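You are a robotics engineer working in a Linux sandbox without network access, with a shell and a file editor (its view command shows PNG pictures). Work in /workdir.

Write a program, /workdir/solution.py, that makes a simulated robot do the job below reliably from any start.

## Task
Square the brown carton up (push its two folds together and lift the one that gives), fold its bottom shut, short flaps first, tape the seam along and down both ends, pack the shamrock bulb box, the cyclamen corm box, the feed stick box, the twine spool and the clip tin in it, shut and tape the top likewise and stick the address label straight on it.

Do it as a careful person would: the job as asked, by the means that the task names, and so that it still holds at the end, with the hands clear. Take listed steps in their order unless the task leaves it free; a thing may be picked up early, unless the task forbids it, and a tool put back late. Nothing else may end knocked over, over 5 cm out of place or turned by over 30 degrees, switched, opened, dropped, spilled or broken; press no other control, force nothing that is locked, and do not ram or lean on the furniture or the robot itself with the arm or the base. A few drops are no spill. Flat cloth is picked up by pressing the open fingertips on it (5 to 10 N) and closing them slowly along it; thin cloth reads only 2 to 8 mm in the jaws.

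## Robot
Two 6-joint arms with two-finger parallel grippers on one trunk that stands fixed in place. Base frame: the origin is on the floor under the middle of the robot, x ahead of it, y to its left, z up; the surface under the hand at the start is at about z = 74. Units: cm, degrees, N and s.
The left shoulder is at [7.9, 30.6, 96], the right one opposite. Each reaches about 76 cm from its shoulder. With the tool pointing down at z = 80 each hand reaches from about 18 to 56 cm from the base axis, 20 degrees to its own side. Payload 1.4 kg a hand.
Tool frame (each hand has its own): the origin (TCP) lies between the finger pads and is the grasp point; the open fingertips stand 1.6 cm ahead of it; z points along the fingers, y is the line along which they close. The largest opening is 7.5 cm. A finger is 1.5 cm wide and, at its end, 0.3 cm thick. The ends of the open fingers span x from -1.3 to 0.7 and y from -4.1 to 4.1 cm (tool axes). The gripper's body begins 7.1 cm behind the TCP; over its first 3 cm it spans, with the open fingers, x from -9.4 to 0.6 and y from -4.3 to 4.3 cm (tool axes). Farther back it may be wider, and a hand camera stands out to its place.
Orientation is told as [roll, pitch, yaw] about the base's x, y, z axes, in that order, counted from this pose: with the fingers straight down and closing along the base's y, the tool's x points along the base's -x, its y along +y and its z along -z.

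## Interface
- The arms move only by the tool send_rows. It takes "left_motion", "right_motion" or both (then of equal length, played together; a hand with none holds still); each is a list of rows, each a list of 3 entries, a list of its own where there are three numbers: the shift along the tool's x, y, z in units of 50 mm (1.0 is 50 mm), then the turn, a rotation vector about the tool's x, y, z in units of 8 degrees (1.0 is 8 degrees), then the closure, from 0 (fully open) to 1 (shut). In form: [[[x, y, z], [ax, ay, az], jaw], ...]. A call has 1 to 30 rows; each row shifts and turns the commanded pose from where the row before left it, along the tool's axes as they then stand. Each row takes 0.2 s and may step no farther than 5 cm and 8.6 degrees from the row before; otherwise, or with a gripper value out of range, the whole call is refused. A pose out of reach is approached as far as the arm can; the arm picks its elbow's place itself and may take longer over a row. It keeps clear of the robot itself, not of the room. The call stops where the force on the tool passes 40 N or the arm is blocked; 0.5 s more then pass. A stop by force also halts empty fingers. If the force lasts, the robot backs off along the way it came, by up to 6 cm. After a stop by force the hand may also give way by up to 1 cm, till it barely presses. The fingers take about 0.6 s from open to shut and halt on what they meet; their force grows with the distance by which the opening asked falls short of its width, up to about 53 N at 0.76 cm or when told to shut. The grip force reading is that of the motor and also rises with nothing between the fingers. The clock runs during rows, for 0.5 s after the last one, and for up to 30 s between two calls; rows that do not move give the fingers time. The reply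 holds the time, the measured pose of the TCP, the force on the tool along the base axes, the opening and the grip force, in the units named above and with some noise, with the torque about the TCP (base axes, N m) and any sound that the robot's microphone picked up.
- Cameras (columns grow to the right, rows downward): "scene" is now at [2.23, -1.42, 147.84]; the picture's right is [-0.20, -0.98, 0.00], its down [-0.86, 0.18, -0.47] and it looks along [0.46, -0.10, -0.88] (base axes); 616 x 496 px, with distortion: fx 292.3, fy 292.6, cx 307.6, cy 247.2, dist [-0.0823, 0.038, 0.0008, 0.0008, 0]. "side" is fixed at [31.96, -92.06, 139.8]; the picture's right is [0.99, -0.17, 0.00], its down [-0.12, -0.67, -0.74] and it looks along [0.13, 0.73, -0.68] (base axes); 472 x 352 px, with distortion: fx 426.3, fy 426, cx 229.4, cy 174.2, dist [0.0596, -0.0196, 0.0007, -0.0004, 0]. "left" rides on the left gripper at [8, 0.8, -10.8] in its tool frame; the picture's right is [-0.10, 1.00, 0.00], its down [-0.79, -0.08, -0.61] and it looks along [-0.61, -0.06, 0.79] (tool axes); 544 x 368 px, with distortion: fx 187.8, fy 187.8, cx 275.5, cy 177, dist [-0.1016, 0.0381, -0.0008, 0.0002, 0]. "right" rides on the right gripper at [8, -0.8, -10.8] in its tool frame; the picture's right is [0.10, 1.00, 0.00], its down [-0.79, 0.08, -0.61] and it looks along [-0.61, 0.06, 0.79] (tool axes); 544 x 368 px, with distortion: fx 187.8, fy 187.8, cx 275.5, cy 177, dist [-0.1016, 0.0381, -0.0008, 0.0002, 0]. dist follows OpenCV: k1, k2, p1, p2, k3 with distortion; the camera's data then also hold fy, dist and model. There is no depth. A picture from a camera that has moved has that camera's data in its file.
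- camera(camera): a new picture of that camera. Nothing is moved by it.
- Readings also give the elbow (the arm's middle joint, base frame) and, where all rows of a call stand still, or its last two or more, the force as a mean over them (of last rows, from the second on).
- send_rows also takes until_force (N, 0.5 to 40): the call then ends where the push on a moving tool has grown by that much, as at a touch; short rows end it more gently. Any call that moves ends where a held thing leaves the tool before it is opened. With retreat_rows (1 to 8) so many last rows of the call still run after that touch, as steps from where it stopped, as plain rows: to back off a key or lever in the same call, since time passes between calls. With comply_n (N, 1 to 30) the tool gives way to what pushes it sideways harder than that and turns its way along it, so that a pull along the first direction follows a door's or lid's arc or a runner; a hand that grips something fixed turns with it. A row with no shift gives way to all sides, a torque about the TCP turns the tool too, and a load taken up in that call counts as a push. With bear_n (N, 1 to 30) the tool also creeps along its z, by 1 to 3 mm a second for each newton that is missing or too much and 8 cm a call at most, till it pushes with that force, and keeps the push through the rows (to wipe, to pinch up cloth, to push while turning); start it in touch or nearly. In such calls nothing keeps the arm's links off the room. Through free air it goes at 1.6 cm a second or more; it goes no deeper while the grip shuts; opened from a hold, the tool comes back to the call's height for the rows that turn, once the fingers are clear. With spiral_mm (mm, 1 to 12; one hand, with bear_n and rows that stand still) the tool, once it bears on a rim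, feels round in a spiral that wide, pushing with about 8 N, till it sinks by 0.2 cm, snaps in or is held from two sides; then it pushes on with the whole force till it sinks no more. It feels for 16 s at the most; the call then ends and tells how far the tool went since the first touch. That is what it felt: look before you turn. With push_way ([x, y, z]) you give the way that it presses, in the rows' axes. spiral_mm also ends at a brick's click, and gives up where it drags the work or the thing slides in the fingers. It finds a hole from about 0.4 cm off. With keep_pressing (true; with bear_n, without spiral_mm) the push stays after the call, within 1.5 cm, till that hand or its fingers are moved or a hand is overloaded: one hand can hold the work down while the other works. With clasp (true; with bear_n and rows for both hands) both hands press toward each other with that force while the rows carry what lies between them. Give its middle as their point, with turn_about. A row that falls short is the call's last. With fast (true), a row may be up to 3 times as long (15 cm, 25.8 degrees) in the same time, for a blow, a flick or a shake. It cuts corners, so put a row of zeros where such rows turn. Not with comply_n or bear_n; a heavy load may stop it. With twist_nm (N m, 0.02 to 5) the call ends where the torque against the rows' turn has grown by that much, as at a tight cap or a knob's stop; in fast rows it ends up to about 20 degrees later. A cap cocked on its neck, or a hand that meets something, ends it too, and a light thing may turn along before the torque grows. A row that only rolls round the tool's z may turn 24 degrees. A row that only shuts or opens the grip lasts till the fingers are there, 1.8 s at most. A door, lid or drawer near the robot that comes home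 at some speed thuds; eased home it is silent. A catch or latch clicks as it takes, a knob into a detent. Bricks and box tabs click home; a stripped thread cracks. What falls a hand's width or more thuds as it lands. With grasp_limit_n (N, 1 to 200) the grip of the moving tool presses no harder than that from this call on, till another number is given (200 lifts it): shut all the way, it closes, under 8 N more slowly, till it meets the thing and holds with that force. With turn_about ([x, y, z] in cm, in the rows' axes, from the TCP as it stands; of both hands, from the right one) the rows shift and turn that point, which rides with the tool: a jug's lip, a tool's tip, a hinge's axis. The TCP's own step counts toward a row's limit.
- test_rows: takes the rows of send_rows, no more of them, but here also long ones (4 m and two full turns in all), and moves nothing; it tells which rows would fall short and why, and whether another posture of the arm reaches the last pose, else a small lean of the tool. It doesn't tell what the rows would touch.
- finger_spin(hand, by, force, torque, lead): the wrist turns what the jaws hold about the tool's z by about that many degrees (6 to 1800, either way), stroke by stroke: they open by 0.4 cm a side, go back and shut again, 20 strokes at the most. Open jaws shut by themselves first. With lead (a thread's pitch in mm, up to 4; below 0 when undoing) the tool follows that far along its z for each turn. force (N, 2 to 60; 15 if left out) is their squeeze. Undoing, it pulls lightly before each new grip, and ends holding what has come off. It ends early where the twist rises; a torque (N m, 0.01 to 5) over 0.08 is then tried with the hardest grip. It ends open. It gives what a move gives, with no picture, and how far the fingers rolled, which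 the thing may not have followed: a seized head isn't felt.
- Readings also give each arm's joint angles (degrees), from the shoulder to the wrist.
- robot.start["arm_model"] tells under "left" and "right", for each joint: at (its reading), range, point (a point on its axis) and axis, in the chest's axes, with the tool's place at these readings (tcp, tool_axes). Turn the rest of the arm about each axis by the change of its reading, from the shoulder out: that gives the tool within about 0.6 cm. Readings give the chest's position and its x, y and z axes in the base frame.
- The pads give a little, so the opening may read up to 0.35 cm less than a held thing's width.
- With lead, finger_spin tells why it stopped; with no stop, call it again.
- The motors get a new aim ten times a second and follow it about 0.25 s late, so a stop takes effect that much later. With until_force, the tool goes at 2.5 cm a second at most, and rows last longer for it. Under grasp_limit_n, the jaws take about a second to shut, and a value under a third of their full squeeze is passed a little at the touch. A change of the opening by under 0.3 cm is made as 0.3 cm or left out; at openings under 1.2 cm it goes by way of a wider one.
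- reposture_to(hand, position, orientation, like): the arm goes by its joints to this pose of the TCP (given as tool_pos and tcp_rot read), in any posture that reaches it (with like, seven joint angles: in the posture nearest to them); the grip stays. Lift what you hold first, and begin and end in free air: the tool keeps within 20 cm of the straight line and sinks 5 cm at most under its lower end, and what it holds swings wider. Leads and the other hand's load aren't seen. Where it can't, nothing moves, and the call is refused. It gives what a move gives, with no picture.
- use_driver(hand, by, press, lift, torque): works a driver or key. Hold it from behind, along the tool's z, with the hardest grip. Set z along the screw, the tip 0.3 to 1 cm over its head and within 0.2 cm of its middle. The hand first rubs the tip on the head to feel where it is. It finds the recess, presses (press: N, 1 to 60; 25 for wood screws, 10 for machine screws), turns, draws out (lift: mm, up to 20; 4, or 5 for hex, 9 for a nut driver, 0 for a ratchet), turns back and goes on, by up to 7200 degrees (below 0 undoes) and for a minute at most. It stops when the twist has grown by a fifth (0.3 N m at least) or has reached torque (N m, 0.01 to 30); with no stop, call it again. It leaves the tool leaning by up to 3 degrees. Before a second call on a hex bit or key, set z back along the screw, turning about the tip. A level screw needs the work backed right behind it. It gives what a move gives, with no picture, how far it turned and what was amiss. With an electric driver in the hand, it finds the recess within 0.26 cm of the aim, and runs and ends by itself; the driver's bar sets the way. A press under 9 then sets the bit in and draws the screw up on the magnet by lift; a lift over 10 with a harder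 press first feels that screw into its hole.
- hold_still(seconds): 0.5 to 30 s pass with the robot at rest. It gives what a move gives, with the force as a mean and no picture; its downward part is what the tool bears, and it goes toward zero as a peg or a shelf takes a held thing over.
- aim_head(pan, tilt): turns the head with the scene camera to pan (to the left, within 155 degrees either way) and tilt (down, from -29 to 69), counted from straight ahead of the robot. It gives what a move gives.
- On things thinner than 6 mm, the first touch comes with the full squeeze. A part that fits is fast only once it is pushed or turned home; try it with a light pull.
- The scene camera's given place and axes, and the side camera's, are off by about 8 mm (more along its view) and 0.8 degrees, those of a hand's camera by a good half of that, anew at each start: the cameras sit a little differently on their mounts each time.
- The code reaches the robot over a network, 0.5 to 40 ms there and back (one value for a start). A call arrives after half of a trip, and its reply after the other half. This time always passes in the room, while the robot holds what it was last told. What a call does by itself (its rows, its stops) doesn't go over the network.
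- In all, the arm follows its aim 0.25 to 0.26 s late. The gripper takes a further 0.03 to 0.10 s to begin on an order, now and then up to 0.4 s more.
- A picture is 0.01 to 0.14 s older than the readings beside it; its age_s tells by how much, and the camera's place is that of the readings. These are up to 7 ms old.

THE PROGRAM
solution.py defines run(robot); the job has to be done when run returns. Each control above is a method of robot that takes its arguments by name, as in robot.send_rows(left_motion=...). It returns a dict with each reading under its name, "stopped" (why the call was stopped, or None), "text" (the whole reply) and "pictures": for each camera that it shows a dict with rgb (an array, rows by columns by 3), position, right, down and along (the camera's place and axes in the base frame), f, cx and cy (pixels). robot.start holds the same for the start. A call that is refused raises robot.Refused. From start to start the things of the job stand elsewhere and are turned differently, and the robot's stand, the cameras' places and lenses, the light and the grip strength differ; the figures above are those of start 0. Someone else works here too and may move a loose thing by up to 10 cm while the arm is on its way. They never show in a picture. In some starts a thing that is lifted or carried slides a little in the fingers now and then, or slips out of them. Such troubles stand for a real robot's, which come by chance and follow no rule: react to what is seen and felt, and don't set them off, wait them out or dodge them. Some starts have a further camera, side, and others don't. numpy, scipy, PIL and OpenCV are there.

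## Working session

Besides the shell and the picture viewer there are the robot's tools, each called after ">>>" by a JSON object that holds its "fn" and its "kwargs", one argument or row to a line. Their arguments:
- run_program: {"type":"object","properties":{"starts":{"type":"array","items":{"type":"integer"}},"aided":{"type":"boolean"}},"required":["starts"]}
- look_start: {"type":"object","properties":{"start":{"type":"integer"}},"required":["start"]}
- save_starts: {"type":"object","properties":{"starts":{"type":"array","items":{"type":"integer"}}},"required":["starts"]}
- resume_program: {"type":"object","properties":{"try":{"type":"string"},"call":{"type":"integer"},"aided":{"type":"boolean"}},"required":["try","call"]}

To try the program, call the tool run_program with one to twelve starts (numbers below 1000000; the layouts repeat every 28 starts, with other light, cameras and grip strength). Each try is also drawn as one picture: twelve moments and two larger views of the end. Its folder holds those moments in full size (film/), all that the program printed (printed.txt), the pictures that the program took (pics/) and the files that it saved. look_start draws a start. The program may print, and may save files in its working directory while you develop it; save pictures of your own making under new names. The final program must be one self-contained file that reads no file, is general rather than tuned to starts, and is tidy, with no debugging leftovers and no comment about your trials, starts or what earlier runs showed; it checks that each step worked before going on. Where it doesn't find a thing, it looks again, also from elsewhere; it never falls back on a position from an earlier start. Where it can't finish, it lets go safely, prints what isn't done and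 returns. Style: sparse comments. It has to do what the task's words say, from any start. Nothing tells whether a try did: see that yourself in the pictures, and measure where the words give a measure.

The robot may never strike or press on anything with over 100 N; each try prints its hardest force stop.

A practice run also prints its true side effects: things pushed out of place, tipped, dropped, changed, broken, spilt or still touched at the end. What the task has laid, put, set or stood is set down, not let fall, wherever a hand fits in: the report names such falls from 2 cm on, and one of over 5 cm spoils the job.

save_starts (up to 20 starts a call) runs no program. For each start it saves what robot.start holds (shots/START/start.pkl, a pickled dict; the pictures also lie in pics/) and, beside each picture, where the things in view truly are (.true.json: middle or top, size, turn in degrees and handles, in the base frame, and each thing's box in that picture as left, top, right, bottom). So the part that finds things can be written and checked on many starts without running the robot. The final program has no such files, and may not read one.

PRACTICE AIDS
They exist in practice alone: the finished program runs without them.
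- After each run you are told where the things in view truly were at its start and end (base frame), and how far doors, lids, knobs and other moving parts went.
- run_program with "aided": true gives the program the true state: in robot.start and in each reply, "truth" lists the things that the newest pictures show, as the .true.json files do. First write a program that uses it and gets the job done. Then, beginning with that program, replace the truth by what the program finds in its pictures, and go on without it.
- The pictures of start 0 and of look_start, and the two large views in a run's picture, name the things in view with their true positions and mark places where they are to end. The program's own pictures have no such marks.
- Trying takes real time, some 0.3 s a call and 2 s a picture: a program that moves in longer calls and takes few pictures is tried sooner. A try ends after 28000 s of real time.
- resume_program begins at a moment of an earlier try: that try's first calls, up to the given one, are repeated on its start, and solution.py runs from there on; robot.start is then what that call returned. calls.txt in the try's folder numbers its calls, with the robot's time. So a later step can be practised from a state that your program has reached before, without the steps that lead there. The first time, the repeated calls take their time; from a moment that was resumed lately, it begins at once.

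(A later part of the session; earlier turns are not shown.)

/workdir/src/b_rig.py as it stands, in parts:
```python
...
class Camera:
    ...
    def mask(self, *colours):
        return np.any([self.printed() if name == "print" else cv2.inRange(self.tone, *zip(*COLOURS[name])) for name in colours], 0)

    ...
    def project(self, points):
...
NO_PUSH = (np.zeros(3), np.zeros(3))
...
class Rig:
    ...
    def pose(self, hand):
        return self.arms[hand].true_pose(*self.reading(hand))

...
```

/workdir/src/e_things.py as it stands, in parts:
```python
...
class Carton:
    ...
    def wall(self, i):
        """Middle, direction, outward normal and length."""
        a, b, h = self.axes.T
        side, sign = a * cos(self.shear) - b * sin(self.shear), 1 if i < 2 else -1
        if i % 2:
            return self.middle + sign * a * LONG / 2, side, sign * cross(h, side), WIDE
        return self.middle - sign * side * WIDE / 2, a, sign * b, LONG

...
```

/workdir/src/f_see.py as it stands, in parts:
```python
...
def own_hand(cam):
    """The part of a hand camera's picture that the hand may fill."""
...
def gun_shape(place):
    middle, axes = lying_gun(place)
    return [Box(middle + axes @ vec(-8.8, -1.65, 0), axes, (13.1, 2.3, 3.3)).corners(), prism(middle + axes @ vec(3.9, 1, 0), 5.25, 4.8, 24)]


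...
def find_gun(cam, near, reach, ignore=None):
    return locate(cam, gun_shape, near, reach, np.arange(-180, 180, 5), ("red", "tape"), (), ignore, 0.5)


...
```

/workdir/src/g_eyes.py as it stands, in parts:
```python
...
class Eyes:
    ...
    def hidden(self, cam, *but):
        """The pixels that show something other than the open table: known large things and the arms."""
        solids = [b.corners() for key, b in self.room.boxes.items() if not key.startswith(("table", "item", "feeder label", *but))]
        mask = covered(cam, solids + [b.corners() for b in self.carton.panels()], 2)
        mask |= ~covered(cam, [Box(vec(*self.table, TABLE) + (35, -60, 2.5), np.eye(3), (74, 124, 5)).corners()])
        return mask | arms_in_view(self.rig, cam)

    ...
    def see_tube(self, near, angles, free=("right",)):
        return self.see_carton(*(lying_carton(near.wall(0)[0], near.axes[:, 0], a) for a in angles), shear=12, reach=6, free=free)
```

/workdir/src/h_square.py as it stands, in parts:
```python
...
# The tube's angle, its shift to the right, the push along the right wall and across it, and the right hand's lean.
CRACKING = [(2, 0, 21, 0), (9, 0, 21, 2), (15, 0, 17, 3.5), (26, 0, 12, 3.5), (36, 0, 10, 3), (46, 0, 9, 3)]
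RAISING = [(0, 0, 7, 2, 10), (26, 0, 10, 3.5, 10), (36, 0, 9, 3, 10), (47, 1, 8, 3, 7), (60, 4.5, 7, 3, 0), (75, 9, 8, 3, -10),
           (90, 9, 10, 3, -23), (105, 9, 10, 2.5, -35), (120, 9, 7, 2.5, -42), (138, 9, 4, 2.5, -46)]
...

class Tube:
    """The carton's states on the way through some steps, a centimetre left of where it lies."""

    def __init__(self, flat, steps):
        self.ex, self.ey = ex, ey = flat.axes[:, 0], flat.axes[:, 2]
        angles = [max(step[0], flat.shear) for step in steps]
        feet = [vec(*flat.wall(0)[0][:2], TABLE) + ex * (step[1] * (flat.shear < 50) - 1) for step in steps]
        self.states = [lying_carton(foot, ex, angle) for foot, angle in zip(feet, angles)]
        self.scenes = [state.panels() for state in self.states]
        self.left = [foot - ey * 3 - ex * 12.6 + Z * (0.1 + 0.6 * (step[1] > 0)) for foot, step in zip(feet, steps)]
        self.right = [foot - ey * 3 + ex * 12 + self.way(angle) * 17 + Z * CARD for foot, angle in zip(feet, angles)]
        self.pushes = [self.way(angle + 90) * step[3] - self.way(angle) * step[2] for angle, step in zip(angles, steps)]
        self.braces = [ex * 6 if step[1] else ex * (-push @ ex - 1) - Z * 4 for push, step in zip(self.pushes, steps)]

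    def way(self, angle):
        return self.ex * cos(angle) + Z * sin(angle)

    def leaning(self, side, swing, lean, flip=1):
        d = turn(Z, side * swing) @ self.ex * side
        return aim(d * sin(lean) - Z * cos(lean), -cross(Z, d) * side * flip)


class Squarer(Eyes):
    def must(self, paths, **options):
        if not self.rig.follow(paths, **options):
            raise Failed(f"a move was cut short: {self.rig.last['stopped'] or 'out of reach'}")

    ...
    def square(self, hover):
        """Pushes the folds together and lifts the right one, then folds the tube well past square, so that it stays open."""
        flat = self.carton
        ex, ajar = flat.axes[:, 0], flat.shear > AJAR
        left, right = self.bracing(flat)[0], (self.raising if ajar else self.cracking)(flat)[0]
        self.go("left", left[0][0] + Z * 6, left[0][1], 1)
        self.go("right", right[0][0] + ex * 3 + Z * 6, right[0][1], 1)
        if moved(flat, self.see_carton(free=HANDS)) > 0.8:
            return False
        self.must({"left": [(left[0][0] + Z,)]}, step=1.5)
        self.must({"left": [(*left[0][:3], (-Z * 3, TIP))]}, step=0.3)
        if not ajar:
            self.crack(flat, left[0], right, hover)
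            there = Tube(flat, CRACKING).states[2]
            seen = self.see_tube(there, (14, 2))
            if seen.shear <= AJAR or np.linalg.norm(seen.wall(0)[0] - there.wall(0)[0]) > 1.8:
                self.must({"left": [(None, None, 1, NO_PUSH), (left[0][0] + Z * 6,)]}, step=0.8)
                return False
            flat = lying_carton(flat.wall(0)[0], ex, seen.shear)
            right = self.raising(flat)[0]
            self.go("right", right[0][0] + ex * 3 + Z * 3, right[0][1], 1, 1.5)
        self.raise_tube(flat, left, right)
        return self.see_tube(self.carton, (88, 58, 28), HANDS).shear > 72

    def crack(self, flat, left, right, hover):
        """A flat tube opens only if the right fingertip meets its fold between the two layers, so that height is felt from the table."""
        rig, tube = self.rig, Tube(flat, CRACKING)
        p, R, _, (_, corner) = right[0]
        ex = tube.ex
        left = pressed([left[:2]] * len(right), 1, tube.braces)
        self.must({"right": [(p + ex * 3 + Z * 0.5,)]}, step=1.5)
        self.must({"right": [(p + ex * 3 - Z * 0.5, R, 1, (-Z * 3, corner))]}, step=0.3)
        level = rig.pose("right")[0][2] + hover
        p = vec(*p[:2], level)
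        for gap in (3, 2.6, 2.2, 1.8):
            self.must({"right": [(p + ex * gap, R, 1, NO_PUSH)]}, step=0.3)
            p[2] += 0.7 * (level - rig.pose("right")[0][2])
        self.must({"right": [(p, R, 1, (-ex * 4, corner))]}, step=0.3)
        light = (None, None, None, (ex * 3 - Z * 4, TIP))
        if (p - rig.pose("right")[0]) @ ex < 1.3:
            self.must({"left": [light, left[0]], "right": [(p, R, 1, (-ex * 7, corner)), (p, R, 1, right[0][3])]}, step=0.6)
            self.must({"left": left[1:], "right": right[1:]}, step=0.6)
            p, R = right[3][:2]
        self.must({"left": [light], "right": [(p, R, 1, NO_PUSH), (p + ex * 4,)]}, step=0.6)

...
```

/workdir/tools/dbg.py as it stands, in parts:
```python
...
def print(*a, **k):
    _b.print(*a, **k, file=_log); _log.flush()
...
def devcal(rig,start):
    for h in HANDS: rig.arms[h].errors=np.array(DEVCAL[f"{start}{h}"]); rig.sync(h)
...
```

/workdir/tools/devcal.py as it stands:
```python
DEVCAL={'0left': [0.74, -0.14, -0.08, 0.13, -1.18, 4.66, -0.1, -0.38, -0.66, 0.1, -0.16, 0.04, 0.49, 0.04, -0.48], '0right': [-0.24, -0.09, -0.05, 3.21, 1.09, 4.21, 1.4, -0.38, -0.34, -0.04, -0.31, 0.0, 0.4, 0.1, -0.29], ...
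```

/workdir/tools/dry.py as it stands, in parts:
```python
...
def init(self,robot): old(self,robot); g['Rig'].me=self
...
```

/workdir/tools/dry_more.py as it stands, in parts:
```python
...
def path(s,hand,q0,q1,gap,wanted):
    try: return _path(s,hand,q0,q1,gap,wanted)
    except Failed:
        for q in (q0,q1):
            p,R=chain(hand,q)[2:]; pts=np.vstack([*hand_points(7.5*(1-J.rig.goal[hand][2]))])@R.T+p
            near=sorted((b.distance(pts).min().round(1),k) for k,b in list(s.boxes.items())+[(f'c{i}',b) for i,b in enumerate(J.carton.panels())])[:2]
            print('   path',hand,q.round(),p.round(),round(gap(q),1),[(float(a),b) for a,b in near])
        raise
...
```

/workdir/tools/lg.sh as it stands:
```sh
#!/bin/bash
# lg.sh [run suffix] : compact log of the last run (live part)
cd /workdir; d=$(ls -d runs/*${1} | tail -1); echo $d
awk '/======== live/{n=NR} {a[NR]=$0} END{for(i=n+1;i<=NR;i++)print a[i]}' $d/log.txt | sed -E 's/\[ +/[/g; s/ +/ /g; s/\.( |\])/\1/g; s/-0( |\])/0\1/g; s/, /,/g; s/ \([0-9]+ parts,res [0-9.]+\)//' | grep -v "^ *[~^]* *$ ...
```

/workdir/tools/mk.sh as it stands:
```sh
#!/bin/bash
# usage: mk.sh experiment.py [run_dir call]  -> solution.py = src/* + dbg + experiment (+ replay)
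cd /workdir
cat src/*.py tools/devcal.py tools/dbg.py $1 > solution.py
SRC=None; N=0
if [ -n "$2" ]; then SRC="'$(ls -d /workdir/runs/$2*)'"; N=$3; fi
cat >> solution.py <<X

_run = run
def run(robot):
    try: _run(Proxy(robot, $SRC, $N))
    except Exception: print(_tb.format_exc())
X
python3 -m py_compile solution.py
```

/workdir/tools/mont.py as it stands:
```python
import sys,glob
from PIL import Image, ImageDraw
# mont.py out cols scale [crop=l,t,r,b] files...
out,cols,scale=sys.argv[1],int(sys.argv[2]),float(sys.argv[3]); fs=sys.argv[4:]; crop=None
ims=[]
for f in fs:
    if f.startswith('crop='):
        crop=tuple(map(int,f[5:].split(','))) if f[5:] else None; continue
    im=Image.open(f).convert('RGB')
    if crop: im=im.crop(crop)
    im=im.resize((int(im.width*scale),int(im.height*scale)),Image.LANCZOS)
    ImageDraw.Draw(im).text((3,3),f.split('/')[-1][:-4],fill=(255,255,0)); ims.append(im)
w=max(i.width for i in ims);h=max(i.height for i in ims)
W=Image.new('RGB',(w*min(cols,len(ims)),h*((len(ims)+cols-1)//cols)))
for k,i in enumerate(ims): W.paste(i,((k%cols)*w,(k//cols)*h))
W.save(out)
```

```bash
cd /workdir && tools/lg.sh | grep -v " go<" | tail -n +10 | cut -c1-190 | head -40; cat /tmp/t.py
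```

```text
#60 SEE square<open_up carton [49.7 -15.6 74.5] way -89.9 shear 2 fits 0.73/0.00
 carton [49.5 -15 74.8] moved[-0.2 0.6 0.3] turned[0 -1 0] shear 2 flaps [[0,0,0,0],[0,0,0,0]]
#61 144s square<open_up | l p[45.6 7.8 76.4] e[0 0.1 0.1] a1 F[-2 0 2] o0.0
#62 146s square<open_up | l p[45.1 8.1 75.2] e[-0.5 0.4 -0.1] a1 F[-4 3 6] o0.0
#63 147s crack<square | r p[45.5 -39 76.4] e[-0.1 -0.2 0.1] a0 F[-1 0 3] o0.0
#64 149s crack<square | r p[45.1 -38.7 75.1] e[-0.5 0.1 -0.2] a2 F[1 -1 -1] o0.0
#65 151s crack<square | r p[45.4 -38.8 75.4] e[-0.2 0.1 -0.2] a1 F[-1 0 0] o0.0
#66 152s crack<square | r p[45.5 -38.5 75.5] e[-0.1 0 -0.3] a1 F[0 -1 -2] o0.0
#67 153s crack<square | r p[45.4 -38.1 75.5] e[-0.2 -0.1 -0.3] a1 F[0 -2 -2] o0.0
#68 154s crack<square | r p[45.4 -37.7 75.6] e[-0.2 0 -0.2] a1 F[0 -1 -1] o0.0
#69 157s crack<square | r p[45.2 -35.5 75.8] e[-0.4 0.4 -0.1] a2 F[0 -4 -1] o0.0
#70 160s crack<square | l p[45.6 7.6 75.5] e[-0.1 -0.1 0.2] a0 F[-2 19 5] o0.0 | r p[44.8 -34.5 75.8] e[-0.7 1.3 0 ] a3 F[0 -19 -1] o0.0
#71 166s crack<square | l p[45.7 7.9 75.3] e[0 0.1 0 ] a0 F[1 7 3] o0.0 | r p[45.3 -30.3 87.3] e[-0.3 0.4 -0.2] a1 F[1 -7 4] o0.0
#72 170s crack<square | l p[45.7 8 75.2] e[0 0.2 -0.1] a0 F[1 3 3] o0.0 | r p[45.5 -38.1 82.9] e[-0.1 0.1 0.2] a0 F[-2 1 0] o0.0
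#73 SEE see_tube<square carton [50.7 -14 75 ] way -94.0 shear 5 fits 0.82/0.02 0.81/0.01
 carton [50.1 -13.5 75.7] moved[-0.6 0.5 0.7] turned[0 -1 0] shear 9 flaps [[0,0,0,1],[0,0,0,0]]
#74 173s square<open_up | l p[45.4 8 81 ] e[-0.2 0.2 -0.3] a0 F[1 -1 -1] o0.0
#77 SEE square<open_up carton [50.7 -14 75 ] way -93.8 shear 5 fits 0.83/0.01
 carton [50.1 -13.5 75.7] moved[-0.6 0.5 0.7] turned[0 -1 0] shear 9 flaps [[0,0,0,1],[0,0,0,0]]
#78 177s square<open_up | l p[48 8.9 76.4] e[-0.3 -0.1 0.1] a0 F[-1 -1 3] o0.0
#79 179s square<open_up | l p[47.6 9.2 75.2] e[-0.7 0.3 -0.1] a1 F[-6 4 7] o0.0
#80 181s crack<square | r p[45.3 -37.3 77.7] e[0 -0.1 0.4] a0 F[-3 0 2] o0.0
#81 183s crack<square | r p[44.4 -37.3 75.4] e[-0.9 -0.1 -0.9] a3 F[1 -1 1] o0.0
#82 184s crack<square | r p[45.3 -37.4 76.1] e[0 -0.1 0.1] a0 F[1 -2 0] o0.0
#83 185s crack<square | r p[45.3 -37 76 ] e[0 -0.1 0 ] a0 F[0 1 0] o0.0
#84 186s crack<square | r p[45.2 -36.5 76 ] e[-0.1 0 0 ] a0 F[0 -1 0] o0.0
#85 187s crack<square | r p[45.2 -36.1 75.9] e[-0.1 0 -0.1] a0 F[1 -2 1] o0.0
#86 190s crack<square | r p[44.9 -33.5 76.2] e[-0.5 0.7 0.1] a2 F[0 -4 0] o0.0
#87 193s crack<square | l p[47.9 8.5 75.4] e[-0.4 -0.4 0.1] a1 F[1 18 4] o0.0 | r p[44.8 -32.7 76.6] e[-0.6 1.6 0.5] a4 F[-2 -19 2] o0.0
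#88 199s crack<square | l p[45.6 6 75.2] e[-2.7 -2.9 0 ] a9 F[-4 1 5] o0.0 | r p[43.3 -26.4 86.1] e[-2.5 2.8 -1.3] a9 F[0 -3 -2] o0.0
#89 203s crack<square | l p[45.8 6.3 75.2] e[-2.5 -2.6 -0.1] a8 F[-2 -2 2] o0.0 | r p[45.2 -36.6 82.7] e[-0.1 0 0 ] a0 F[-1 1 1] o0.0
#90 SEE see_tube<square carton [50.4 -15.8 76.2] way -87.0 shear 13 fits 0.86/0.03 0.88/0.04
 carton [50.4 -15.5 76.4] moved[0 0.3 0.2] turned[0 -1 0] shear 13 flaps [[1,1,0,0],[0,0,0,0]]
#91 206s square<open_up | l p[48.1 9 81.1] e[-0.2 0.1 -0.2] a0 F[3 -1 -2] o0.0
#94 SEE square<open_up carton [50.4 -15.9 76.2] way -86.9 shear 13 fits 0.87/0.03
 carton [50.4 -15.5 76.4] moved[0 0.3 0.2] turned[0 -1 -1] shear 13 flaps [[1,1,0,0],[0,0,0,0]]
#95 215s square<open_up | l p[45 6.4 76.3] e[-0.3 0 0.1] a0 F[-2 0 2] o0.0
#96 217s square<open_up | l p[44.6 6.7 75.2] e[-0.6 0.3 -0.1] a1 F[-4 4 5] o0.0
#97 218s raise_tube<square | r p[48.6 -38.7 79.1] e[0.1 -0.2 0.4] a0 F[-2 0 1] o0.0
#98 221s raise_tube<square | r p[48 -35.5 78.6] e[-0.4 0.4 -0.2] a2 F[-3 -1 0] o0.0
import pickle,glob,sys
f=open(sorted(glob.glob('runs/*'))[-1]+'/rec.pkl','rb'); R=[]
try:
    while 1: R.append(pickle.load(f))
except EOFError: pass
import numpy as np
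for n in sys.argv[1:]:
    r=R[int(n)]
    for k,v in r[1].items(): print(k, np.round([x[0]+x[1]+[x[2]] for x in v],2) if 'motion' in k else v)
    print(r[2]['text'])
```

```bash
cd /workdir && tools/lg.sh | grep -v " go<" | tail -n 18 | cut -c1-250 | head -8; python3 /tmp/t.py 100 | cut -c1-300 | tail -42; ls runs/068_start4/film
```

```text
#97 218s raise_tube<square | r p[48.6 -38.7 79.1] e[0.1 -0.2 0.4] a0 F[-2 0 1] o0.0
#98 221s raise_tube<square | r p[48 -35.5 78.6] e[-0.4 0.4 -0.2] a2 F[-3 -1 0] o0.0
 >> #100 stopped in row 5 (left hand): the force on the tool passed its limit at 40 N (the readings are from after the stop); the commanded pose is now the measured one stopped in row 5 (left hand): t
#100 227s raise_tube<square | l p[45.1 4.9 75.3] e[-0.5 7.3 -0.4] a9 F[-2 1 2] o0.0 | r p[48.2 -32.3 88.3] e[0.1 -4.2 -4 ] a25 F[0 -2 0] o0.0
Traceback (most recent call last):
 File "solution.py",line 2072,in run
 try: _run(Proxy(robot,'/workdir/runs/058_start4',47))
 File "solution.py",line 2067,in run
 [-0.01 -0.03 -0.07  0.17 -0.   -0.02  1.  ]
clock: 227.4
left_tool_pos: [44.83, 4.81, 75.65]
left_tcp_rot: [-42.4, 1.7, 66.0]
left_ft_force: [-1.5, 0.7, 1.7]
left_torque: [0.04, 0.02, 0.0]
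left_opening: 0.0
left_gripper_force: 0.1
left_joint angles: [28.1, 40.2, 0.0, 128.8, -31.5, 91.5, 94.2]
left_elbow: [22.8, 21.02, 116.21]
right_tool_pos: [48.21, -31.78, 88.38]
right_tcp_rot: [2.4, -6.9, 4.3]
right_ft_force: [-0.3, -2.1, 0.4]
right_torque: [-0.03, -0.01, 0.03]
right_opening: 0.0
right_gripper_force: 44.3
right_joint angles: [-2.9, 39.7, 0.0, 72.2, 61.5, 86.7, -7.2]
right_elbow: [24.81, -30.99, 116.3]
left joints allow a turn about the tool's z of: [220.0, -20.0]
right joints allow a turn about the tool's z of: [130.0, -110.0]
chest position: [0.0, 0.01, 96.01]
chest axes: [[1.0, 0.0, 0.0001], [0.0, 1.0, 0.0], [-0.0001, 0.0, 1.0]]
head pan, tilt: [-15.0, 52.0]
stops so far: 1, the hardest at 40 N
stopped in row 5 (left hand): the force on the tool passed its limit at 40 N (the readings are from after the stop); the commanded pose is now the measured one
00_105s.png
01_105s.png
02_126s.png
03_138s.png
04_151s.png
05_160s.png
06_170s.png
07_176s.png
08_199s.png
09_203s.png
10_226s.png
11_227s.png
```

```bash
cd /workdir && python3 - <<'E'
s=open('src/h_square.py').read()
s=s.replace("(36, 0, 10, 3), (46, 0, 9, 3)]","(36, 0, 10, 3), (47, 0, 9, 3), (58, 0, 8, 3), (69, 0, 7, 3)]")
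a=s.index("RAISING = ["); b=s.index("\n\nclass Tube")
s=s[:a]+'''RAISING = [(0, 0, 7, 2, 10), (26, 0, 10, 3.5, 10), (36, 0, 9, 3, 10), (47, 0, 8, 3, 7), (60, 0, 7, 3, 0), (75, 0, 8, 3, -10), (90, 0, 8, 3, -23),
           (90, 0.2, 7, 3, -23), (90, 9, 7, 3, -23), (105, 9, 10, 2.5, -35), (120, 9, 7, 2.5, -42), (138, 9, 4, 2.5, -46)]
SQUARE, AJAR = 8, 7
'''+s[b:]
s=s.replace("Z * (0.1 + 0.6 * (step[1] > 0))","Z * (2.5 if step[1] else 0.1)")
s=s.replace("[ex * 6 if step[1] else","[ex * (3 + step[1] / 3) if step[1] else")
s=s.replace('''            seen = self.see_tube(there, (14, 2))
            if seen.shear <= AJAR or np.linalg.norm(seen.wall(0)[0] - there.wall(0)[0]) > 1.8:''','''            seen = self.see_tube(there, (18, 2))
            if seen.shear <= AJAR or np.linalg.norm((seen.wall(0)[0] - there.wall(0)[0]) @ there.axes * (1, 1, 0.5)) > 1.8:''')
s=s.replace('''            p, R = right[3][:2]
        self.must({"left": [light], "right": [(p, R, 1, NO_PUSH), (p + ex * 4,)]}, step=0.6)''','''            self.must({"left": [light], "right": [pose[:3] + (NO_PUSH,) for pose in right[:2:-1]]}, step=1)
            p, R = right[3][:2]
        self.must({"right": [(p + ex * 4, R, 1, NO_PUSH)]}, step=0.8)''')
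open('src/h_square.py','w').write(s)
E
tools/mk.sh exp/job.py 058 47
```

```text
(no output)
```

>>> {"fn": "resume_program", "kwargs": {
  "try": "058_start4",
  "call": 47,
  "aided": true
}}

```text
start 4: the program ran to its end; ended at 393 s after 108 calls; force stops 0; side effects: none; picture: runs/069_start4/film.png
truly, at the start (base frame, cm): brown carton middle [49.5, -6.5, 74.2], turned -90.0 degrees; shamrock bulb box middle [50.2, 33.1, 76.0], turned 86.0 degrees; brown carton inside top [45.0, -6.5, 82.8], turned -90.0 degrees; cyclamen corm box middle [58.4, 27.0, 76.0], turned 121.0 degrees; feed stick box middle [41.2, 25.3, 75.2], turned 130.0 degrees; twine spool middle [69.4, 27.5, 75.9], turned 145.0 degrees; clip tin middle [39.6, 13.8, 75.5], turned -174.0 degrees; address label middle [59.0, 14.0, 81.5], turned -90.0 degrees; brown carton front bottom flap middle [40.1, -6.5, 74.2], turned to 0.0 degrees (shut 90.0, open 0.0); brown carton left bottom flap middle [40.5, -3.0, 74.9], turned to 0.0 degrees (shut 90.0, open 0.0); brown carton back bottom flap middle [40.1, -23.5, 75.2], turned to 0.0 degrees (shut 90.0, open 0.0); brown carton left wall middle [49.5, -3.0, 74.9], turned to 2.0 degrees (shut 90.0, open 0.0); brown carton right bottom flap middle [40.5, -27.0, 74.5], turned to -0.0 degrees (shut 90.0, open 0.0); brown carton back wall middle [49.5, -23.5, 75.2], turned to 178.0 degrees (shut 90.0, open 0.0); spider plantlet middle [49.9, 73.3, 79.8], turned 90.0 degrees; brown carton right wall middle [49.5, -27.0, 74.5], turned to 2.0 degrees (shut 90.0, open 0.0)
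truly, at the end (base frame, cm): brown carton middle [37.4, -20.6, 87.6], turned -56.0 degrees; shamrock bulb box middle [50.2, 33.1, 76.0], turned 86.0 degrees; brown carton inside top [44.6, -15.8, 92.1], turned -56.0 degrees; cyclamen corm box middle [58.4, 27.0, 76.0], turned 121.0 degrees; feed stick box middle [41.2, 25.3, 75.2], turned 130.0 degrees; twine spool middle [69.4, 27.5, 75.9], turned 145.0 degrees; clip tin middle [33.7, 18.6, 75.5], turned 6.0 degrees; address label middle [59.0, 14.0, 81.5], turned -90.0 degrees; spider plantlet middle [49.9, 73.3, 79.8], turned 90.0 degrees; red tape gun middle [50.4, -49.1, 76.9], turned 10.0 degrees; brown carton front bottom flap middle [39.1, -19.5, 96.5], turned to 28.2 degrees (shut 90.0, open 0.0)
truly, parts that move: brown carton front bottom flap turns from 90 (shut) to 0 (open) degrees: 0 at the start, -1.5 to 73 on the way, 28.2 at the end; brown carton left bottom flap turns from 90 (shut) to 0 (open) degrees: 0 at the start, 0 to 129.3 on the way, 85.4 at the end; brown carton back bottom flap turns from 90 (shut) to 0 (open) degrees: 0 at the start, -1.5 to 74.3 on the way, 34.9 at the end; brown carton left wall turns from 90 (shut) to 0 (open) degrees: 2 at the start, 2 to 135 on the way, 89.6 at the end; brown carton right bottom flap turns from 90 (shut) to 0 (open) degrees: -0 at the start, -0 to 128.9 on the way, 86.3 at the end; brown carton back wall turns from 90 (shut) to 0 (open) degrees: 178 at the start, 45 to 178 on the way, 90.4 at the end; brown carton right wall turns from 90 (shut) to 0 (open) degrees: 2 at the start, 2 to 135 on the way, 89.6 at the end; brown carton left top flap turns from 90 (shut) to 0 (open) degrees: 0 at the start, 0 to 0 on the way, 0 at the end
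```

```bash
cd /workdir && W=170 tools/lg.sh | grep -v " go<" | tail -n +20 | grep -v "^#[0-9]* [0-9]*s \(crack\|square\)" | head -110
```

```text
#75 SEE see_tube<square carton [49.8 -13.4 76.9] way -93.7 shear 18 fits 0.82/0.03 0.64/0.03
 carton [50 -13.3 76.9] moved[0.2 0 -0.1] turned[0 -1 0] shear 17 flaps [[0,0,0,1],[0,0,0,0]]
#77 180s raise_tube<square | r p[46.5 -37 80.6] e[0.1 0.1 0.4] a1 F[4 -2 0] o0.0
#78 182s raise_tube<square | r p[46.2 -34.2 80.1] e[-0.2 0.4 -0.1] a2 F[1 -2 0] o0.0
#81 198s raise_tube<square | l p[44.3 -2.7 78.3] e[-1.3 -1.6 0.8] a5 F[-4 2 1] o0.0 | r p[45.9 -25.6 90.1] e[-0.4 1.5 -2.2] a4 F[2 0 2] o0.0
#82 199s raise_tube<square | l p[45.3 2 81.2] e[-0.3 0.1 -0.3] a0 F[0 0 -3] o0.0
#85 212s raise_tube<square | r p[46 -15 86.2] e[-0.3 -0.7 -0.7] a2 F[6 4 2] o0.0
#87 220s raise_tube<square | r p[46.4 -27 92 ] e[0 0.2 -0.4] a0 F[0 0 0] o0.0
#88 224s raise_tube<square | r p[46.6 -35.1 99.8] e[0.2 -0.1 -0.1] a0 F[-3 0 -1] o0.0
#89 SEE see_tube<square carton [49.8 -13.8 82.8] way -94.5 shear 88 fits 0.63/0.04 0.64/0.04 0.11/0.83
 carton [49.8 -13.5 82.8] moved[0 0.3 0 ] turned[0 0 0] shear 88 flaps [[0,0,0,0],[0,0,0,0]]
#93 SEE carry<open_up carton [49.8 -13.9 82.8] way -94.5 shear 88 fits 0.70/0.03
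 carton [49.8 -13.5 82.9] moved[0 0.4 0 ] turned[0 0 0] shear 88 flaps [[0,0,0,1],[0,0,0,0]]
#94 243s carry<open_up | l p[49.2 0.5 85.8] e[-0.1 0.3 0.4] a1 F[-3 1 -1] o5.6 | r p[46.6 -27.5 85.7] e[0.2 -0.4 -0.2] a1 F[0 -3 -1] o0.0
#95 244s carry<open_up | l p[48.9 0.2 85.8] e[-0.3 0 0.4] a1 F[2 9 2] o5.6 | r p[46.5 -27.3 85.8] e[0.1 -0.2 -0.1] a0 F[-2 -8 0] o0.0
#96 250s carry<open_up | l p[43 -2.8 91.6] e[-0.6 0 0.2] a2 F[-3 8 2] o5.6 | r p[47.4 -30 91.7] e[0.2 -0.1 -0.1] a1 F[1 -8 0] o0.0
#97 252s carry<open_up | l p[43 -2.9 89.9] e[-0.5 -0.1 0.6] a2 F[-6 12 3] o5.6 | r p[47.7 -30.1 90.2] e[0.5 -0.2 0.7] a2 F[2 -8 2] o0.0
#98 253s carry<open_up | l p[43.2 -2.7 89.8] e[-0.3 0.2 0.5] a1 F[0 0 0] o5.63 | r p[47.7 -30.4 89.9] e[0.5 -0.5 0.3] a2 F[0 1 1] o0.0
#99 255s carry<open_up | l p[42.8 0.6 89.3] e[-0.2 0 -0.2] a0 F[2 -1 -1] o5.63 | r p[48 -33.5 89.9] e[0.1 -0.1 0.1] a0 F[0 2 0] o0.0
#100 SEE carry<open_up carton [43.1 -17.5 87.7] way -77.2 shear 90 fits 0.46/0.06
 carton [43.3 -16.7 87.6] moved[0.2 0.8 -0.1] turned[0 0 0] shear 86 flaps [[0,0,0,1],[0,0,0,0]]
=== STEP 2 folding the bottom at call 100 clock 255 cpu 6
#104 272s fold_short<fold_bottom | l p[41.3 -10.2 90.5] e[0.1 0.3 0.6] a1 F[2 -2 2] o0.0 | r p[44.7 -24.9 90.2] e[0.2 -0.2 0.3] a1 F[-2 1 1] o0.0
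#105 276s fold_short<fold_bottom | l p[40.1 -7.5 99.3] e[-0.2 -0.1 -0.2] a0 F[3 -3 1] o0.0 | r p[45 -27.9 99.6] e[0.2 -0.1 0.1] a0 F[2 -1 0] o0.0
#106 SEE fold_short<fold_bottom carton [43.2 -17.4 87.7] way -77.1 shear 90 fits 0.63/0.05
 carton [43.4 -17.1 87.6] moved[0.2 0.3 -0.1] turned[0 0 0] shear 88 flaps [[-2,67,-2,67],[0,0,0,0]]
#108 283s take_flap<fold_long | l p[32 -8.6 99.7] e[-0.3 0.2 -0.1] a0 F[-1 2 -1] o4.44
#109 286s take_flap<fold_long | l p[32.2 -8.7 99.8] e[-0.1 0.1 0 ] a0 F[0 1 0] o0.32
#111 297s fold_long<fold_bottom | r p[44.4 -12.1 93.8] e[0.2 -0.2 0.1] a0 F[-1 1 3] o0.0
#112 300s fold_long<fold_bottom | l p[36.6 -7.7 98.1] e[-0.3 0 0.1] a2 F[-2 1 2] o0.32
#113 305s fold_long<fold_bottom | r p[44.1 -24.6 104.4] e[0.4 -0.2 -0.1] a1 F[2 0 1] o0.0
#114 308s fold_long<fold_bottom | l p[38.7 -7.3 94.7] e[-0.3 0 0.2] a2 F[-2 1 4] o0.32
#115 310s leave_flap<fold_long | l p[36.9 -7.6 98 ] e[0 0.2 0 ] a0 F[-2 2 2] o0.32
#116 311s leave_flap<fold_long | l p[36.8 -7.7 98 ] e[-0.1 0.1 0 ] a0 F[0 0 0] o3.02
#117 313s leave_flap<fold_long | l p[36.1 -1.9 98.7] e[-0.1 0 -0.1] a0 F[2 -2 -1] o3.02
#118 SEE fold_long<fold_bottom carton [43.2 -17.5 87.7] way -76.9 shear 90 fits 0.68/0.05
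 carton [43.3 -17.1 87.6] moved[0.1 0.4 -0.1] turned[0 0 0] shear 88 flaps [[35,84,-1,88],[0,0,0,0]]
#120 317s take_flap<fold_long | l p[48.8 -4.7 99.8] e[-0.4 0.3 0 ] a0 F[-6 3 0] o4.52
#121 321s take_flap<fold_long | l p[49 -4.7 100 ] e[-0.2 0.2 0.2] a0 F[0 0 0] o0.32
#122 326s fold_long<fold_bottom | l p[42.3 -6.5 94.7] e[-0.3 0.1 0.2] a1 F[0 0 2] o0.32
#123 328s leave_flap<fold_long | l p[44.3 -6.2 98.2] e[-0.3 -0.2 0.2] a1 F[0 1 1] o0.32
#124 329s leave_flap<fold_long | l p[44.4 -6 98 ] e[-0.2 0 0 ] a0 F[0 0 0] o3.02
#125 331s leave_flap<fold_long | l p[42.5 -0.4 98.8] e[-0.1 0 0 ] a0 F[1 -2 -1] o3.02
#126 SEE fold_long<fold_bottom carton [42.8 -17.9 87.7] way -76.5 shear 90 fits 0.67/0.06
 carton [42.9 -17.5 87.6] moved[0.1 0.3 -0.1] turned[0 0 0] shear 89 flaps [[28,87,36,87],[0,0,0,0]]
=== STEP 3 fetching the tape gun at call 126 clock 331 cpu 9
#129 SEE carry<fetch_gun carton [42.8 -17.9 87.7] way -76.6 shear 90 fits 0.68/0.05
 carton [42.9 -17.6 87.6] moved[0.1 0.3 -0.1] turned[0 0 0] shear 89 flaps [[41,87,41,87],[0,0,0,0]]
#130 341s carry<fetch_gun | l p[39.3 -4.1 88.4] e[-0.2 0.4 0.1] a1 F[-1 2 0] o5.63 | r p[45.4 -31.6 88.1] e[0.3 -0.3 -0.2] a0 F[3 -4 -1] o0.0
#131 342s carry<fetch_gun | l p[39.4 -4.2 88.3] e[-0.2 0.3 0 ] a0 F[-3 9 0] o5.63 | r p[45.3 -31.4 88.2] e[0.2 -0.1 -0.1] a0 F[3 -9 -1] o0.0
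#132 344s carry<fetch_gun | l p[35.6 -5.2 90.1] e[-0.2 0.3 -0.2] a1 F[-3 6 -1] o5.63 | r p[49.9 -28.8 90.7] e[0 -0.1 0.4] a0 F[2 -6 1] o0.0
#133 346s carry<fetch_gun | l p[35.6 -5.4 88.6] e[-0.2 0.1 0.6] a1 F[-3 4 1] o5.63 | r p[50 -28.8 88.5] e[0.2 -0.2 0.4] a0 F[3 -5 1] o0.0
#134 347s carry<fetch_gun | l p[35.5 -5.2 88.1] e[-0.2 0.3 0.1] a0 F[0 1 0] o5.63 | r p[50.1 -29 88.1] e[0.2 -0.4 0 ] a1 F[-4 4 1] o0.0
#135 349s carry<fetch_gun | l p[33.5 -2.5 88 ] e[-0.3 0.1 -0.2] a1 F[0 -2 -2] o5.63 | r p[52 -31.5 88.4] e[0.2 0 0.1] a0 F[-4 4 0] o0.0
#136 SEE carry<fetch_gun carton [44.4 -16.3 87.7] way -54.6 shear 90 fits 0.60/0.03
 carton [44.6 -15.8 87.6] moved[0.2 0.5 -0.1] turned[0 0 -1] shear 90 flaps [[28,86,41,85],[0,0,0,0]]
#140 SEE gun by right: NOT FOUND
#143 SEE gun by scene: [50.1 -49.5 9.7]
#145 SEE gun by right: NOT FOUND
#147 SEE gun by scene: [50.1 -49.5 9.7]
#149 SEE gun by right: NOT FOUND
#151 SEE gun by scene: [50 -49.5 9.8]
#153 SEE gun by right: NOT FOUND
#155 SEE gun by scene: [50 -49.5 9.9]
Traceback (most recent call last):
 File "solution.py",line 2073,in run
 try: _run(Proxy(robot,'/workdir/runs/058_start4',47))
 File "solution.py",line 2068,in run
 step()
 File "solution.py",line 1799,in fetch_gun
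 self.take_gun(CARRY_GRIP)
 File "solution.py",line 1433,in take_gun
 raise Failed("the tape gun was not gripped")
<run_path>.Failed: the tape gun was not gripped
```

```bash
cd /workdir && ls runs/069_start4/pics | tail -12; grep -n "def lying_gun" -A48 src/f_see.py; sed -n 135,150p src/f_see.py; cat tools/offline.sh
```

```text
181_right.json
181_right.png
183_scene.json
183_scene.png
185_right.json
185_right.png
187_scene.json
187_scene.png
189_right.json
189_right.png
191_scene.json
191_scene.png
257:def lying_gun(place):
258-    return vec(*place[:2], TABLE + 2.9), turn(Z, place[2])
259-
260-
261-def find_gun(cam, near, reach, ignore=None):
262-    return locate(cam, gun_shape, near, reach, np.arange(-180, 180, 5), ("red", "tape"), (), ignore, 0.5)
263-
264-
265-def feeder_boxes(place, under=0.0):
266-    """The place is that of the label, which points away from the robot."""
267-    top, axes = vec(*place[:2], TABLE + 7.5), turn(Z, place[2])
268-    return {"feeder": Box(top + axes @ vec(2.85, 0, -3.75), axes, (10.7, 11.8, 7.5)), "feeder label": Box(top - Z * under / 2, axes, LABEL + Z * under)}
269-
270-
271-def feeder_shape(place):
272-    return [box.corners() for box in feeder_boxes(place).values()]
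273-
274-
275-def find_feeder(cam, near, reach, ignore=None):
276-    return locate(cam, feeder_shape, near, reach, np.arange(-45, 46, 5), ("grey", "white"), (), ignore)
277-
278-
279-def poster_box(place):
280-    axes = turn(Z, place[2]) @ turn(Y, 27)
281-    return Box(vec(*place[:2], TABLE) + axes @ vec(0.2, 0, 14.85), axes, (0.4, 42, 29.7))
282-
283-
284-def find_poster(cam, table):
285-    def shape(place):
286-        return [poster_box(place).corners()]
287-
288-    score = np.float32(cam.mask("grey", "white")) - cam.mask("table")
289-    score *= covered(cam, [table_box(*table).corners()])
290-    place, _ = search(cam, shape, vec(table[0] + 47, table[1] - 60, 0), score, 15, np.arange(-24, 25, 3), 0.6)
291-    return refine([cam], shape, place, ("grey", "white"), (2, 2, 4))[0]
292-
293-
294-def track(cam, guess, reach, turns, shear):
295-    """The carton on the table near the guess, the share of its outline that is seen, and the share that the picture denies."""
296-    def carton(v):
297-        return guess.but(middle=vec(*v[:2], 0), axes=turn(Z, v[2]) @ guess.axes, shear=max(guess.shear + v[3], 1.0)).on_table()
298-
299-    def shape(v):
300-        return [box.corners() for box in carton(v).panels()]
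301-
302-    card, table = cam.mask("card", "tape"), cam.mask("table")
303-    angles = np.linspace(-turns, turns, 2 * round(turns / 3) + 1)
304-    place, _ = search(cam, lambda p: shape(np.r_[p, 0]), vec(*guess.middle[:2], 0), np.float32(card) - table, reach, angles)
305-    values, _, seen = refine([cam], shape, np.r_[place, 0], ("card", "tape"), (2, 2, 6, shear + 1e-3), (10, 6, 3, 2), 0.7)
            cv2.fillConvexPoly(mask, cv2.convexHull(np.int32(cam.project(part @ R.T + p))), 1)
        cam.pos, cam.R = seen
    return cv2.dilate(mask, np.ones((21, 21))) > 0


ARM_SPREAD = vec(0.8, 0.25, 0.25, 2.5, 2.5, 2.5, 1.0, 1.0, 0.5, 0.4, 0.4, 0.4, 0.4, 0.4, 0.4)
HEAD_SPREAD = vec(0.7, 0.7, 0.7, 0.8, 0.8, 1.2)


def calibrate(rig, cams, table, flat, reaches):
    """Fits the errors of the head and the arms to the outlines of the table and the flat carton in all pictures."""
    parts = {"scene": slice(5, 11), "left": slice(11, 26), "right": slice(26, 41)}
    spread = np.r_[np.full(5, 20.0), HEAD_SPREAD, ARM_SPREAD, ARM_SPREAD]
    mean = np.r_[table, flat, np.zeros(36)]
    values = np.r_[table, flat, rig.head_error, rig.arms["left"].errors, rig.arms["right"].errors]
    masks = []
#!/bin/bash
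mkdir -p /tmp/o; cd /tmp/o; python3 -c "
import runpy
try: runpy.run_path('/workdir/solution.py')['run'](None)
except SystemExit: pass
"; cat log.txt
```

```bash
cd /workdir && python3 tools/mont.py v/a.png 2 1 runs/069_start4/pics/181_right.png runs/069_start4/pics/189_right.png; sed -n 172,256p src/f_see.py; cat tools/dbg.py | head -70
```

```text
                # No picture counts for more than the arm's play allows.
                play = J[:, -6:] * 0.1
                W = np.diag(weights) - (play.T * weights).T @ np.linalg.solve(np.eye(6) + (play.T * weights) @ play, play.T * weights)
                normal[np.ix_(used, used)] += J.T @ W @ J
                slope[used] += J.T @ W @ r
            values = values - np.linalg.solve(normal, slope)
    rig.head_error = values[parts["scene"]]
    for h in HANDS:
        rig.arms[h].errors = values[parts[h]]
        rig.sync(h)
    for cam in cams:
        rig.place(cam)
    return values[:2], values[2:5]


def find_table(cam):
    """The x of the table's front edge and the y of its left one."""
    score = np.float32(cam.mask("table"))
    return search(cam, lambda place: [table_box(*(place[:2] + (-35, 60))).corners()], vec(62, -22, 0), score, 25, [0], 0.5, 4)[0][:2] + (-35, 60)


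def find_flat(cam):
    score = np.float32(cam.mask("card")) - cam.mask("table")
    place, fit = search(cam, flat_carton, vec(45, -20, -90), score, 24, np.arange(-45, 46, 3), 0.6, 2.4)
    return place if fit > 1.1 else None


ITEMS = {"shamrock bulb box": ("green", (7.5, 4.8, 4.0)), "cyclamen corm box": ("pink", (7.5, 4.8, 4.0)),
         "feed stick box": ("blue", (9.0, 4.2, 2.4)), "twine spool": ("tan", (4.8, 4.8, 3.8)), "clip tin": ("yellow", (5.4, 5.4, 3.0))}
LABEL = vec(11.4, 7.6, 0.02)


def covered(cam, solids, grow=0):
    """The pixels that the solids fill."""
    mask = np.zeros(cam.rgb.shape[:2], np.uint8)
    for flat, _ in hulls(cam, solids, TABLE):
        rim = edge_points(np.c_[flat, np.full(len(flat), TABLE)], True, 2)
        cv2.fillPoly(mask, [np.int32(np.clip(cam.project(rim), -2000, 2000) * 16)], 1, shift=4)
    return cv2.dilate(mask, np.ones((2 * grow + 1,) * 2)) > 0


def arms_in_view(rig, cam):
    solids = []
    for hand in set(HANDS) - {cam.name}:
        p, R = rig.pose(hand)
        fingers, body = hand_points(round(rig.opening(hand), 1))
        solids += [part @ R.T + p for part in (*np.split(fingers, 2), body)]
        balls = [prism(middle, radius, 1.5 * radius, 8) for middle, radius in zip(*arm_balls(hand, rig.arms[hand].joints(p, R)))]
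        solids += [np.vstack(pair) for pair in zip(balls, balls[1:])]
    return covered(cam, [solid for solid in solids if solid[:, 2].max() < cam.pos[2] - 3], 1)


def locate(cam, shape, guess, reach, turns, colours, others=(), ignore=None, least=0.6, cell=0.4):
    """Looks for a thing of these colours on the table. Gives its place, or None."""
    free = ~own_hand(cam) if ignore is None else ~own_hand(cam) & ~ignore
    score = np.float32((cam.mask(*colours) - 0.3 * cam.mask("table")) * free)
    place, _ = search(cam, shape, np.array(guess, float), score, reach, turns, cell * 1.5)
    score = np.float32((cam.mask(*colours) + 0.7 * cam.mask(*others, *colours) - 0.3 * cam.mask("table")) * free)
    place, _ = search(cam, shape, vec(*place[:2], guess[2]), score, 3.5, turns, cell)
    scale = np.clip(cam.K[0, 0] / np.linalg.norm(cam.pos - vec(*place[:2], TABLE)), 3, 8)
    place, _, seen = refine([cam], shape, place, colours + others, (1.5, 1.5, 10), (scale, 3, 2))
    body = covered(cam, shape(place))
    filled = (cam.mask(*colours) & body & free).sum() / max(1, (body & free).sum())
    return place if seen > 0.25 and filled > least else None


def item_shape(size):
    if size[0] == size[1]:
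        return lambda place: [prism(vec(*place[:2], TABLE + size[2] / 2), size[0] / 2, size[2])]
    return lambda place: [Box(vec(*place[:2], TABLE + size[2] / 2), turn(Z, place[2]), size).corners()]


def find_item(cam, name, near, reach, ignore=None):
    colour, size = ITEMS[name]
    turns = [0] if size[0] == size[1] else np.arange(-90, 90, 7.5)
    others = ("white", "print") if colour == "green" else ("white",)
    place = locate(cam, item_shape(size), vec(*near[:2], 0), reach, turns, (colour,), others, ignore, 0.12 if colour == "green" else 0.3)
    return None if place is None else Item(name, vec(*place[:2], TABLE + size[2] / 2), place[2], size)


def gun_shape(place):
    middle, axes = lying_gun(place)
    return [Box(middle + axes @ vec(-8.8, -1.65, 0), axes, (13.1, 2.3, 3.3)).corners(), prism(middle + axes @ vec(3.9, 1, 0), 5.25, 4.8, 24)]



# ---- debugging helpers (development only)
import time as _time
np.set_printoptions(precision=2, suppress=True, linewidth=200)
_SKIP = ("_tool_pos","_tcp_rot","_ft_force","_torque","_opening","_gripper_force","_joint angles","_elbow","chest ","head pan","clock","joints allow","mean force","stops so far")
def extra(r):
    return " | ".join(l for l in r["text"].split("\n") if not any(s in l for s in _SKIP))
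def show(rig, tag, hands=HANDS):
    r = rig.last
    for h in hands:
        p, R = rig.pose(h)
        print(f"#{Proxy.me.n} {tag} {h[0]} p{p.round(1)} e{(p-rig.goal[h][0]).round(1)} rpy{to_rpy(R).round(0)} er{rotvec(R@rig.goal[h][1].T).round(1)} F{rig.force(h).round(1)} m{margin(h,*rig.reading(h)):.0f} o{rig.opening(h)}")
    e = extra(r)
    if e or r["stopped"]: print("     >>", r["stopped"], e[:400])
def truth(rig, key="carton", full=False):
    out=[]
    for t in Proxy.me.newest.get("truth", []):
        if key in t["name"]:
            n=t["name"].replace("brown carton","C")
            if full: print("   ", t)
            elif "now" in t: out.append(f"{n.replace(' bottom flap','-B').replace(' top flap','-T')}={t['now']:.0f}")
            else: out.append(f"{n}@{t.get('centre',t.get('top'))} y{t.get('yaw')} t{t.get('tilt')}")
    if out: print("     T:", "; ".join(out))
import builtins as _b
_log = open("log.txt", "w")
def print(*a, **k):
    _b.print(*a, **k, file=_log); _log.flush()
import pickle as _pk, traceback as _tb
class Proxy:
    """Records replies; on a resume, hands the recorded ones back first."""
    def __init__(self, robot, source=None, upto=0):
        self.robot, self.n, self.old, self.upto = robot, 0, [], upto
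        self.out = open("rec.pkl", "wb"); self.source=source
        if source:
            with open(source + "/rec.pkl", "rb") as f:
                for _ in range(upto + 1): self.old.append(_pk.load(f))
            self.Refused = robot.Refused if robot else Exception
            self.start = self.unpack(self.old[0][2]); _pk.dump(self.old[0], self.out)
        else:
            self.Refused = robot.Refused
            self.start = robot.start; _pk.dump(("start", {}, self.pack(robot.start)), self.out)
        Proxy.me = self; self.newest = self.start
    def pack(self, r):
        r = dict(r); r["pictures"] = {k: dict(v, rgb=cv2.imencode(".png", np.ascontiguousarray(v["rgb"]))[1]) for k, v in r.get("pictures", {}).items()}
        return r
    def unpack(self, r):
        r = dict(r); r["pictures"] = {k: dict(v, rgb=cv2.imdecode(v["rgb"], 1)) for k, v in r["pictures"].items()}
        return r
    def __getattr__(self, name):
        def call(**k):
            if self.n < self.upto:
                self.n += 1
                rec = self.old[self.n]
                if rec[0] != name: raise RuntimeError(f"replay differs at {self.n}: {rec[0]} vs {name}")
                for key in k:
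                    if key.endswith("motion"):
                        a, b = ([r[0] + r[1] + [r[2]] for r in d.get(key, [])] for d in (k, rec[1]))
                        if np.shape(a) != np.shape(b) or np.abs(np.sum(a, 0) - np.sum(b, 0)).max() > 0.03: print("!! replay rows differ at", self.n)
                _pk.dump(rec, self.out)
                if self.n == self.upto: print("======== live from", self.n)
                self.newest = self.unpack(rec[2]); return self.newest
            if self.robot is None: raise SystemExit("end of record")
            r = getattr(self.robot, name)(**k)
            self.n += 1
            _pk.dump((name, k, self.pack(r)), self.out); self.out.flush()
            self.newest = r
            return r
        return call

def devcal(rig,start):
```

View /workdir/v/a.png

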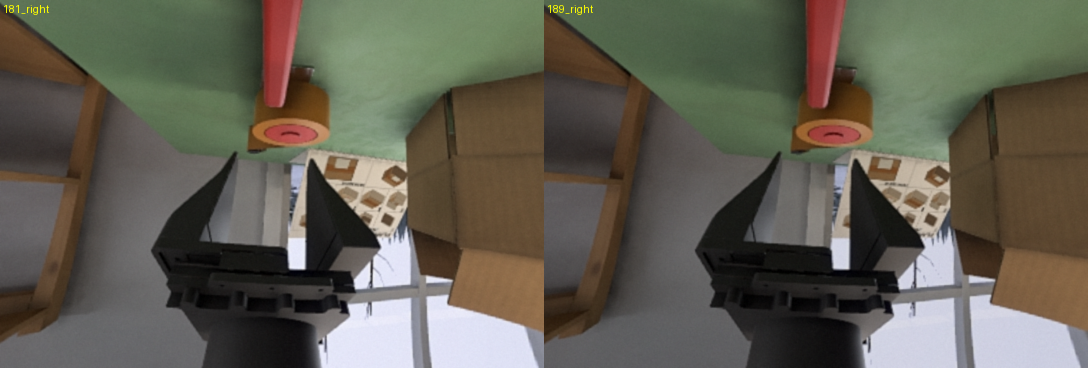

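```bash
cd /workdir && cat > tools/at.py <<'E'
# usage: from at import at ; G,job=at('069',140)  -> replays offline up to that call, gives globals and the job (job.cam = last camera)
import os,sys,subprocess,glob,warnings; warnings.simplefilter('ignore')
def at(run,call):
    os.makedirs('/tmp/o',exist_ok=True)
    src=''.join(open(f).read() for f in sorted(glob.glob('/workdir/src/*.py'))+['/workdir/tools/devcal.py','/workdir/tools/dbg.py','/workdir/exp/job.py'])
    cwd=os.getcwd(); os.chdir('/tmp/o'); G={'__name__':'sol'}; exec(compile(src,'sol','exec'),G)
    keep={}; J=G['Job']; init=J.__init__
    def _i(s,r): keep['job']=s; init(s,r)
    J.__init__=_i
    look=G['Rig'].look
    def _l(s,n):
        c=look(s,n); keep['job'].__dict__['cam']=c
        if G['Proxy'].me.n>=call: raise SystemExit
        return c
    G['Rig'].look=_l; G['save_job']=lambda *a:None
    try: G['run'](G['Proxy'](None,glob.glob(f'/workdir/runs/{run}*')[0],call))
    except SystemExit: pass
    os.chdir(cwd); return G,keep['job']
E
cat > /tmp/a.py <<'E'
import sys; sys.path.insert(0,'/workdir/tools')
from at import at
G,job=at('069',140); globals().update({k:v for k,v in G.items() if k not in('print','__name__')})
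cam=job.cam; print(cam.pos,job.gun)
h=job.hidden(cam,'gun'); im=cam.rgb.copy()
im2=np.dstack([cam.mask('red','tape'),cam.mask('table'),h|own_hand(cam)]).astype(np.uint8)*200
for s in gun_shape(job.gun):
    for u in cam.project(s): cv2.circle(im,tuple(int(x) for x in np.clip(u,-999,999)),1,(255,255,0),-1)
cv2.imwrite('v/a.png',np.hstack([im,im2])[...,::-1])
print(find_gun(cam,job.gun,12,h),find_gun(cam,job.gun,3,h),find_gun(cam,job.gun,12))
E
python3 /tmp/a.py
```

```text
[ 29.58 -55.39  88.56] [ 50.1  -49.47   9.72]
None None None
```

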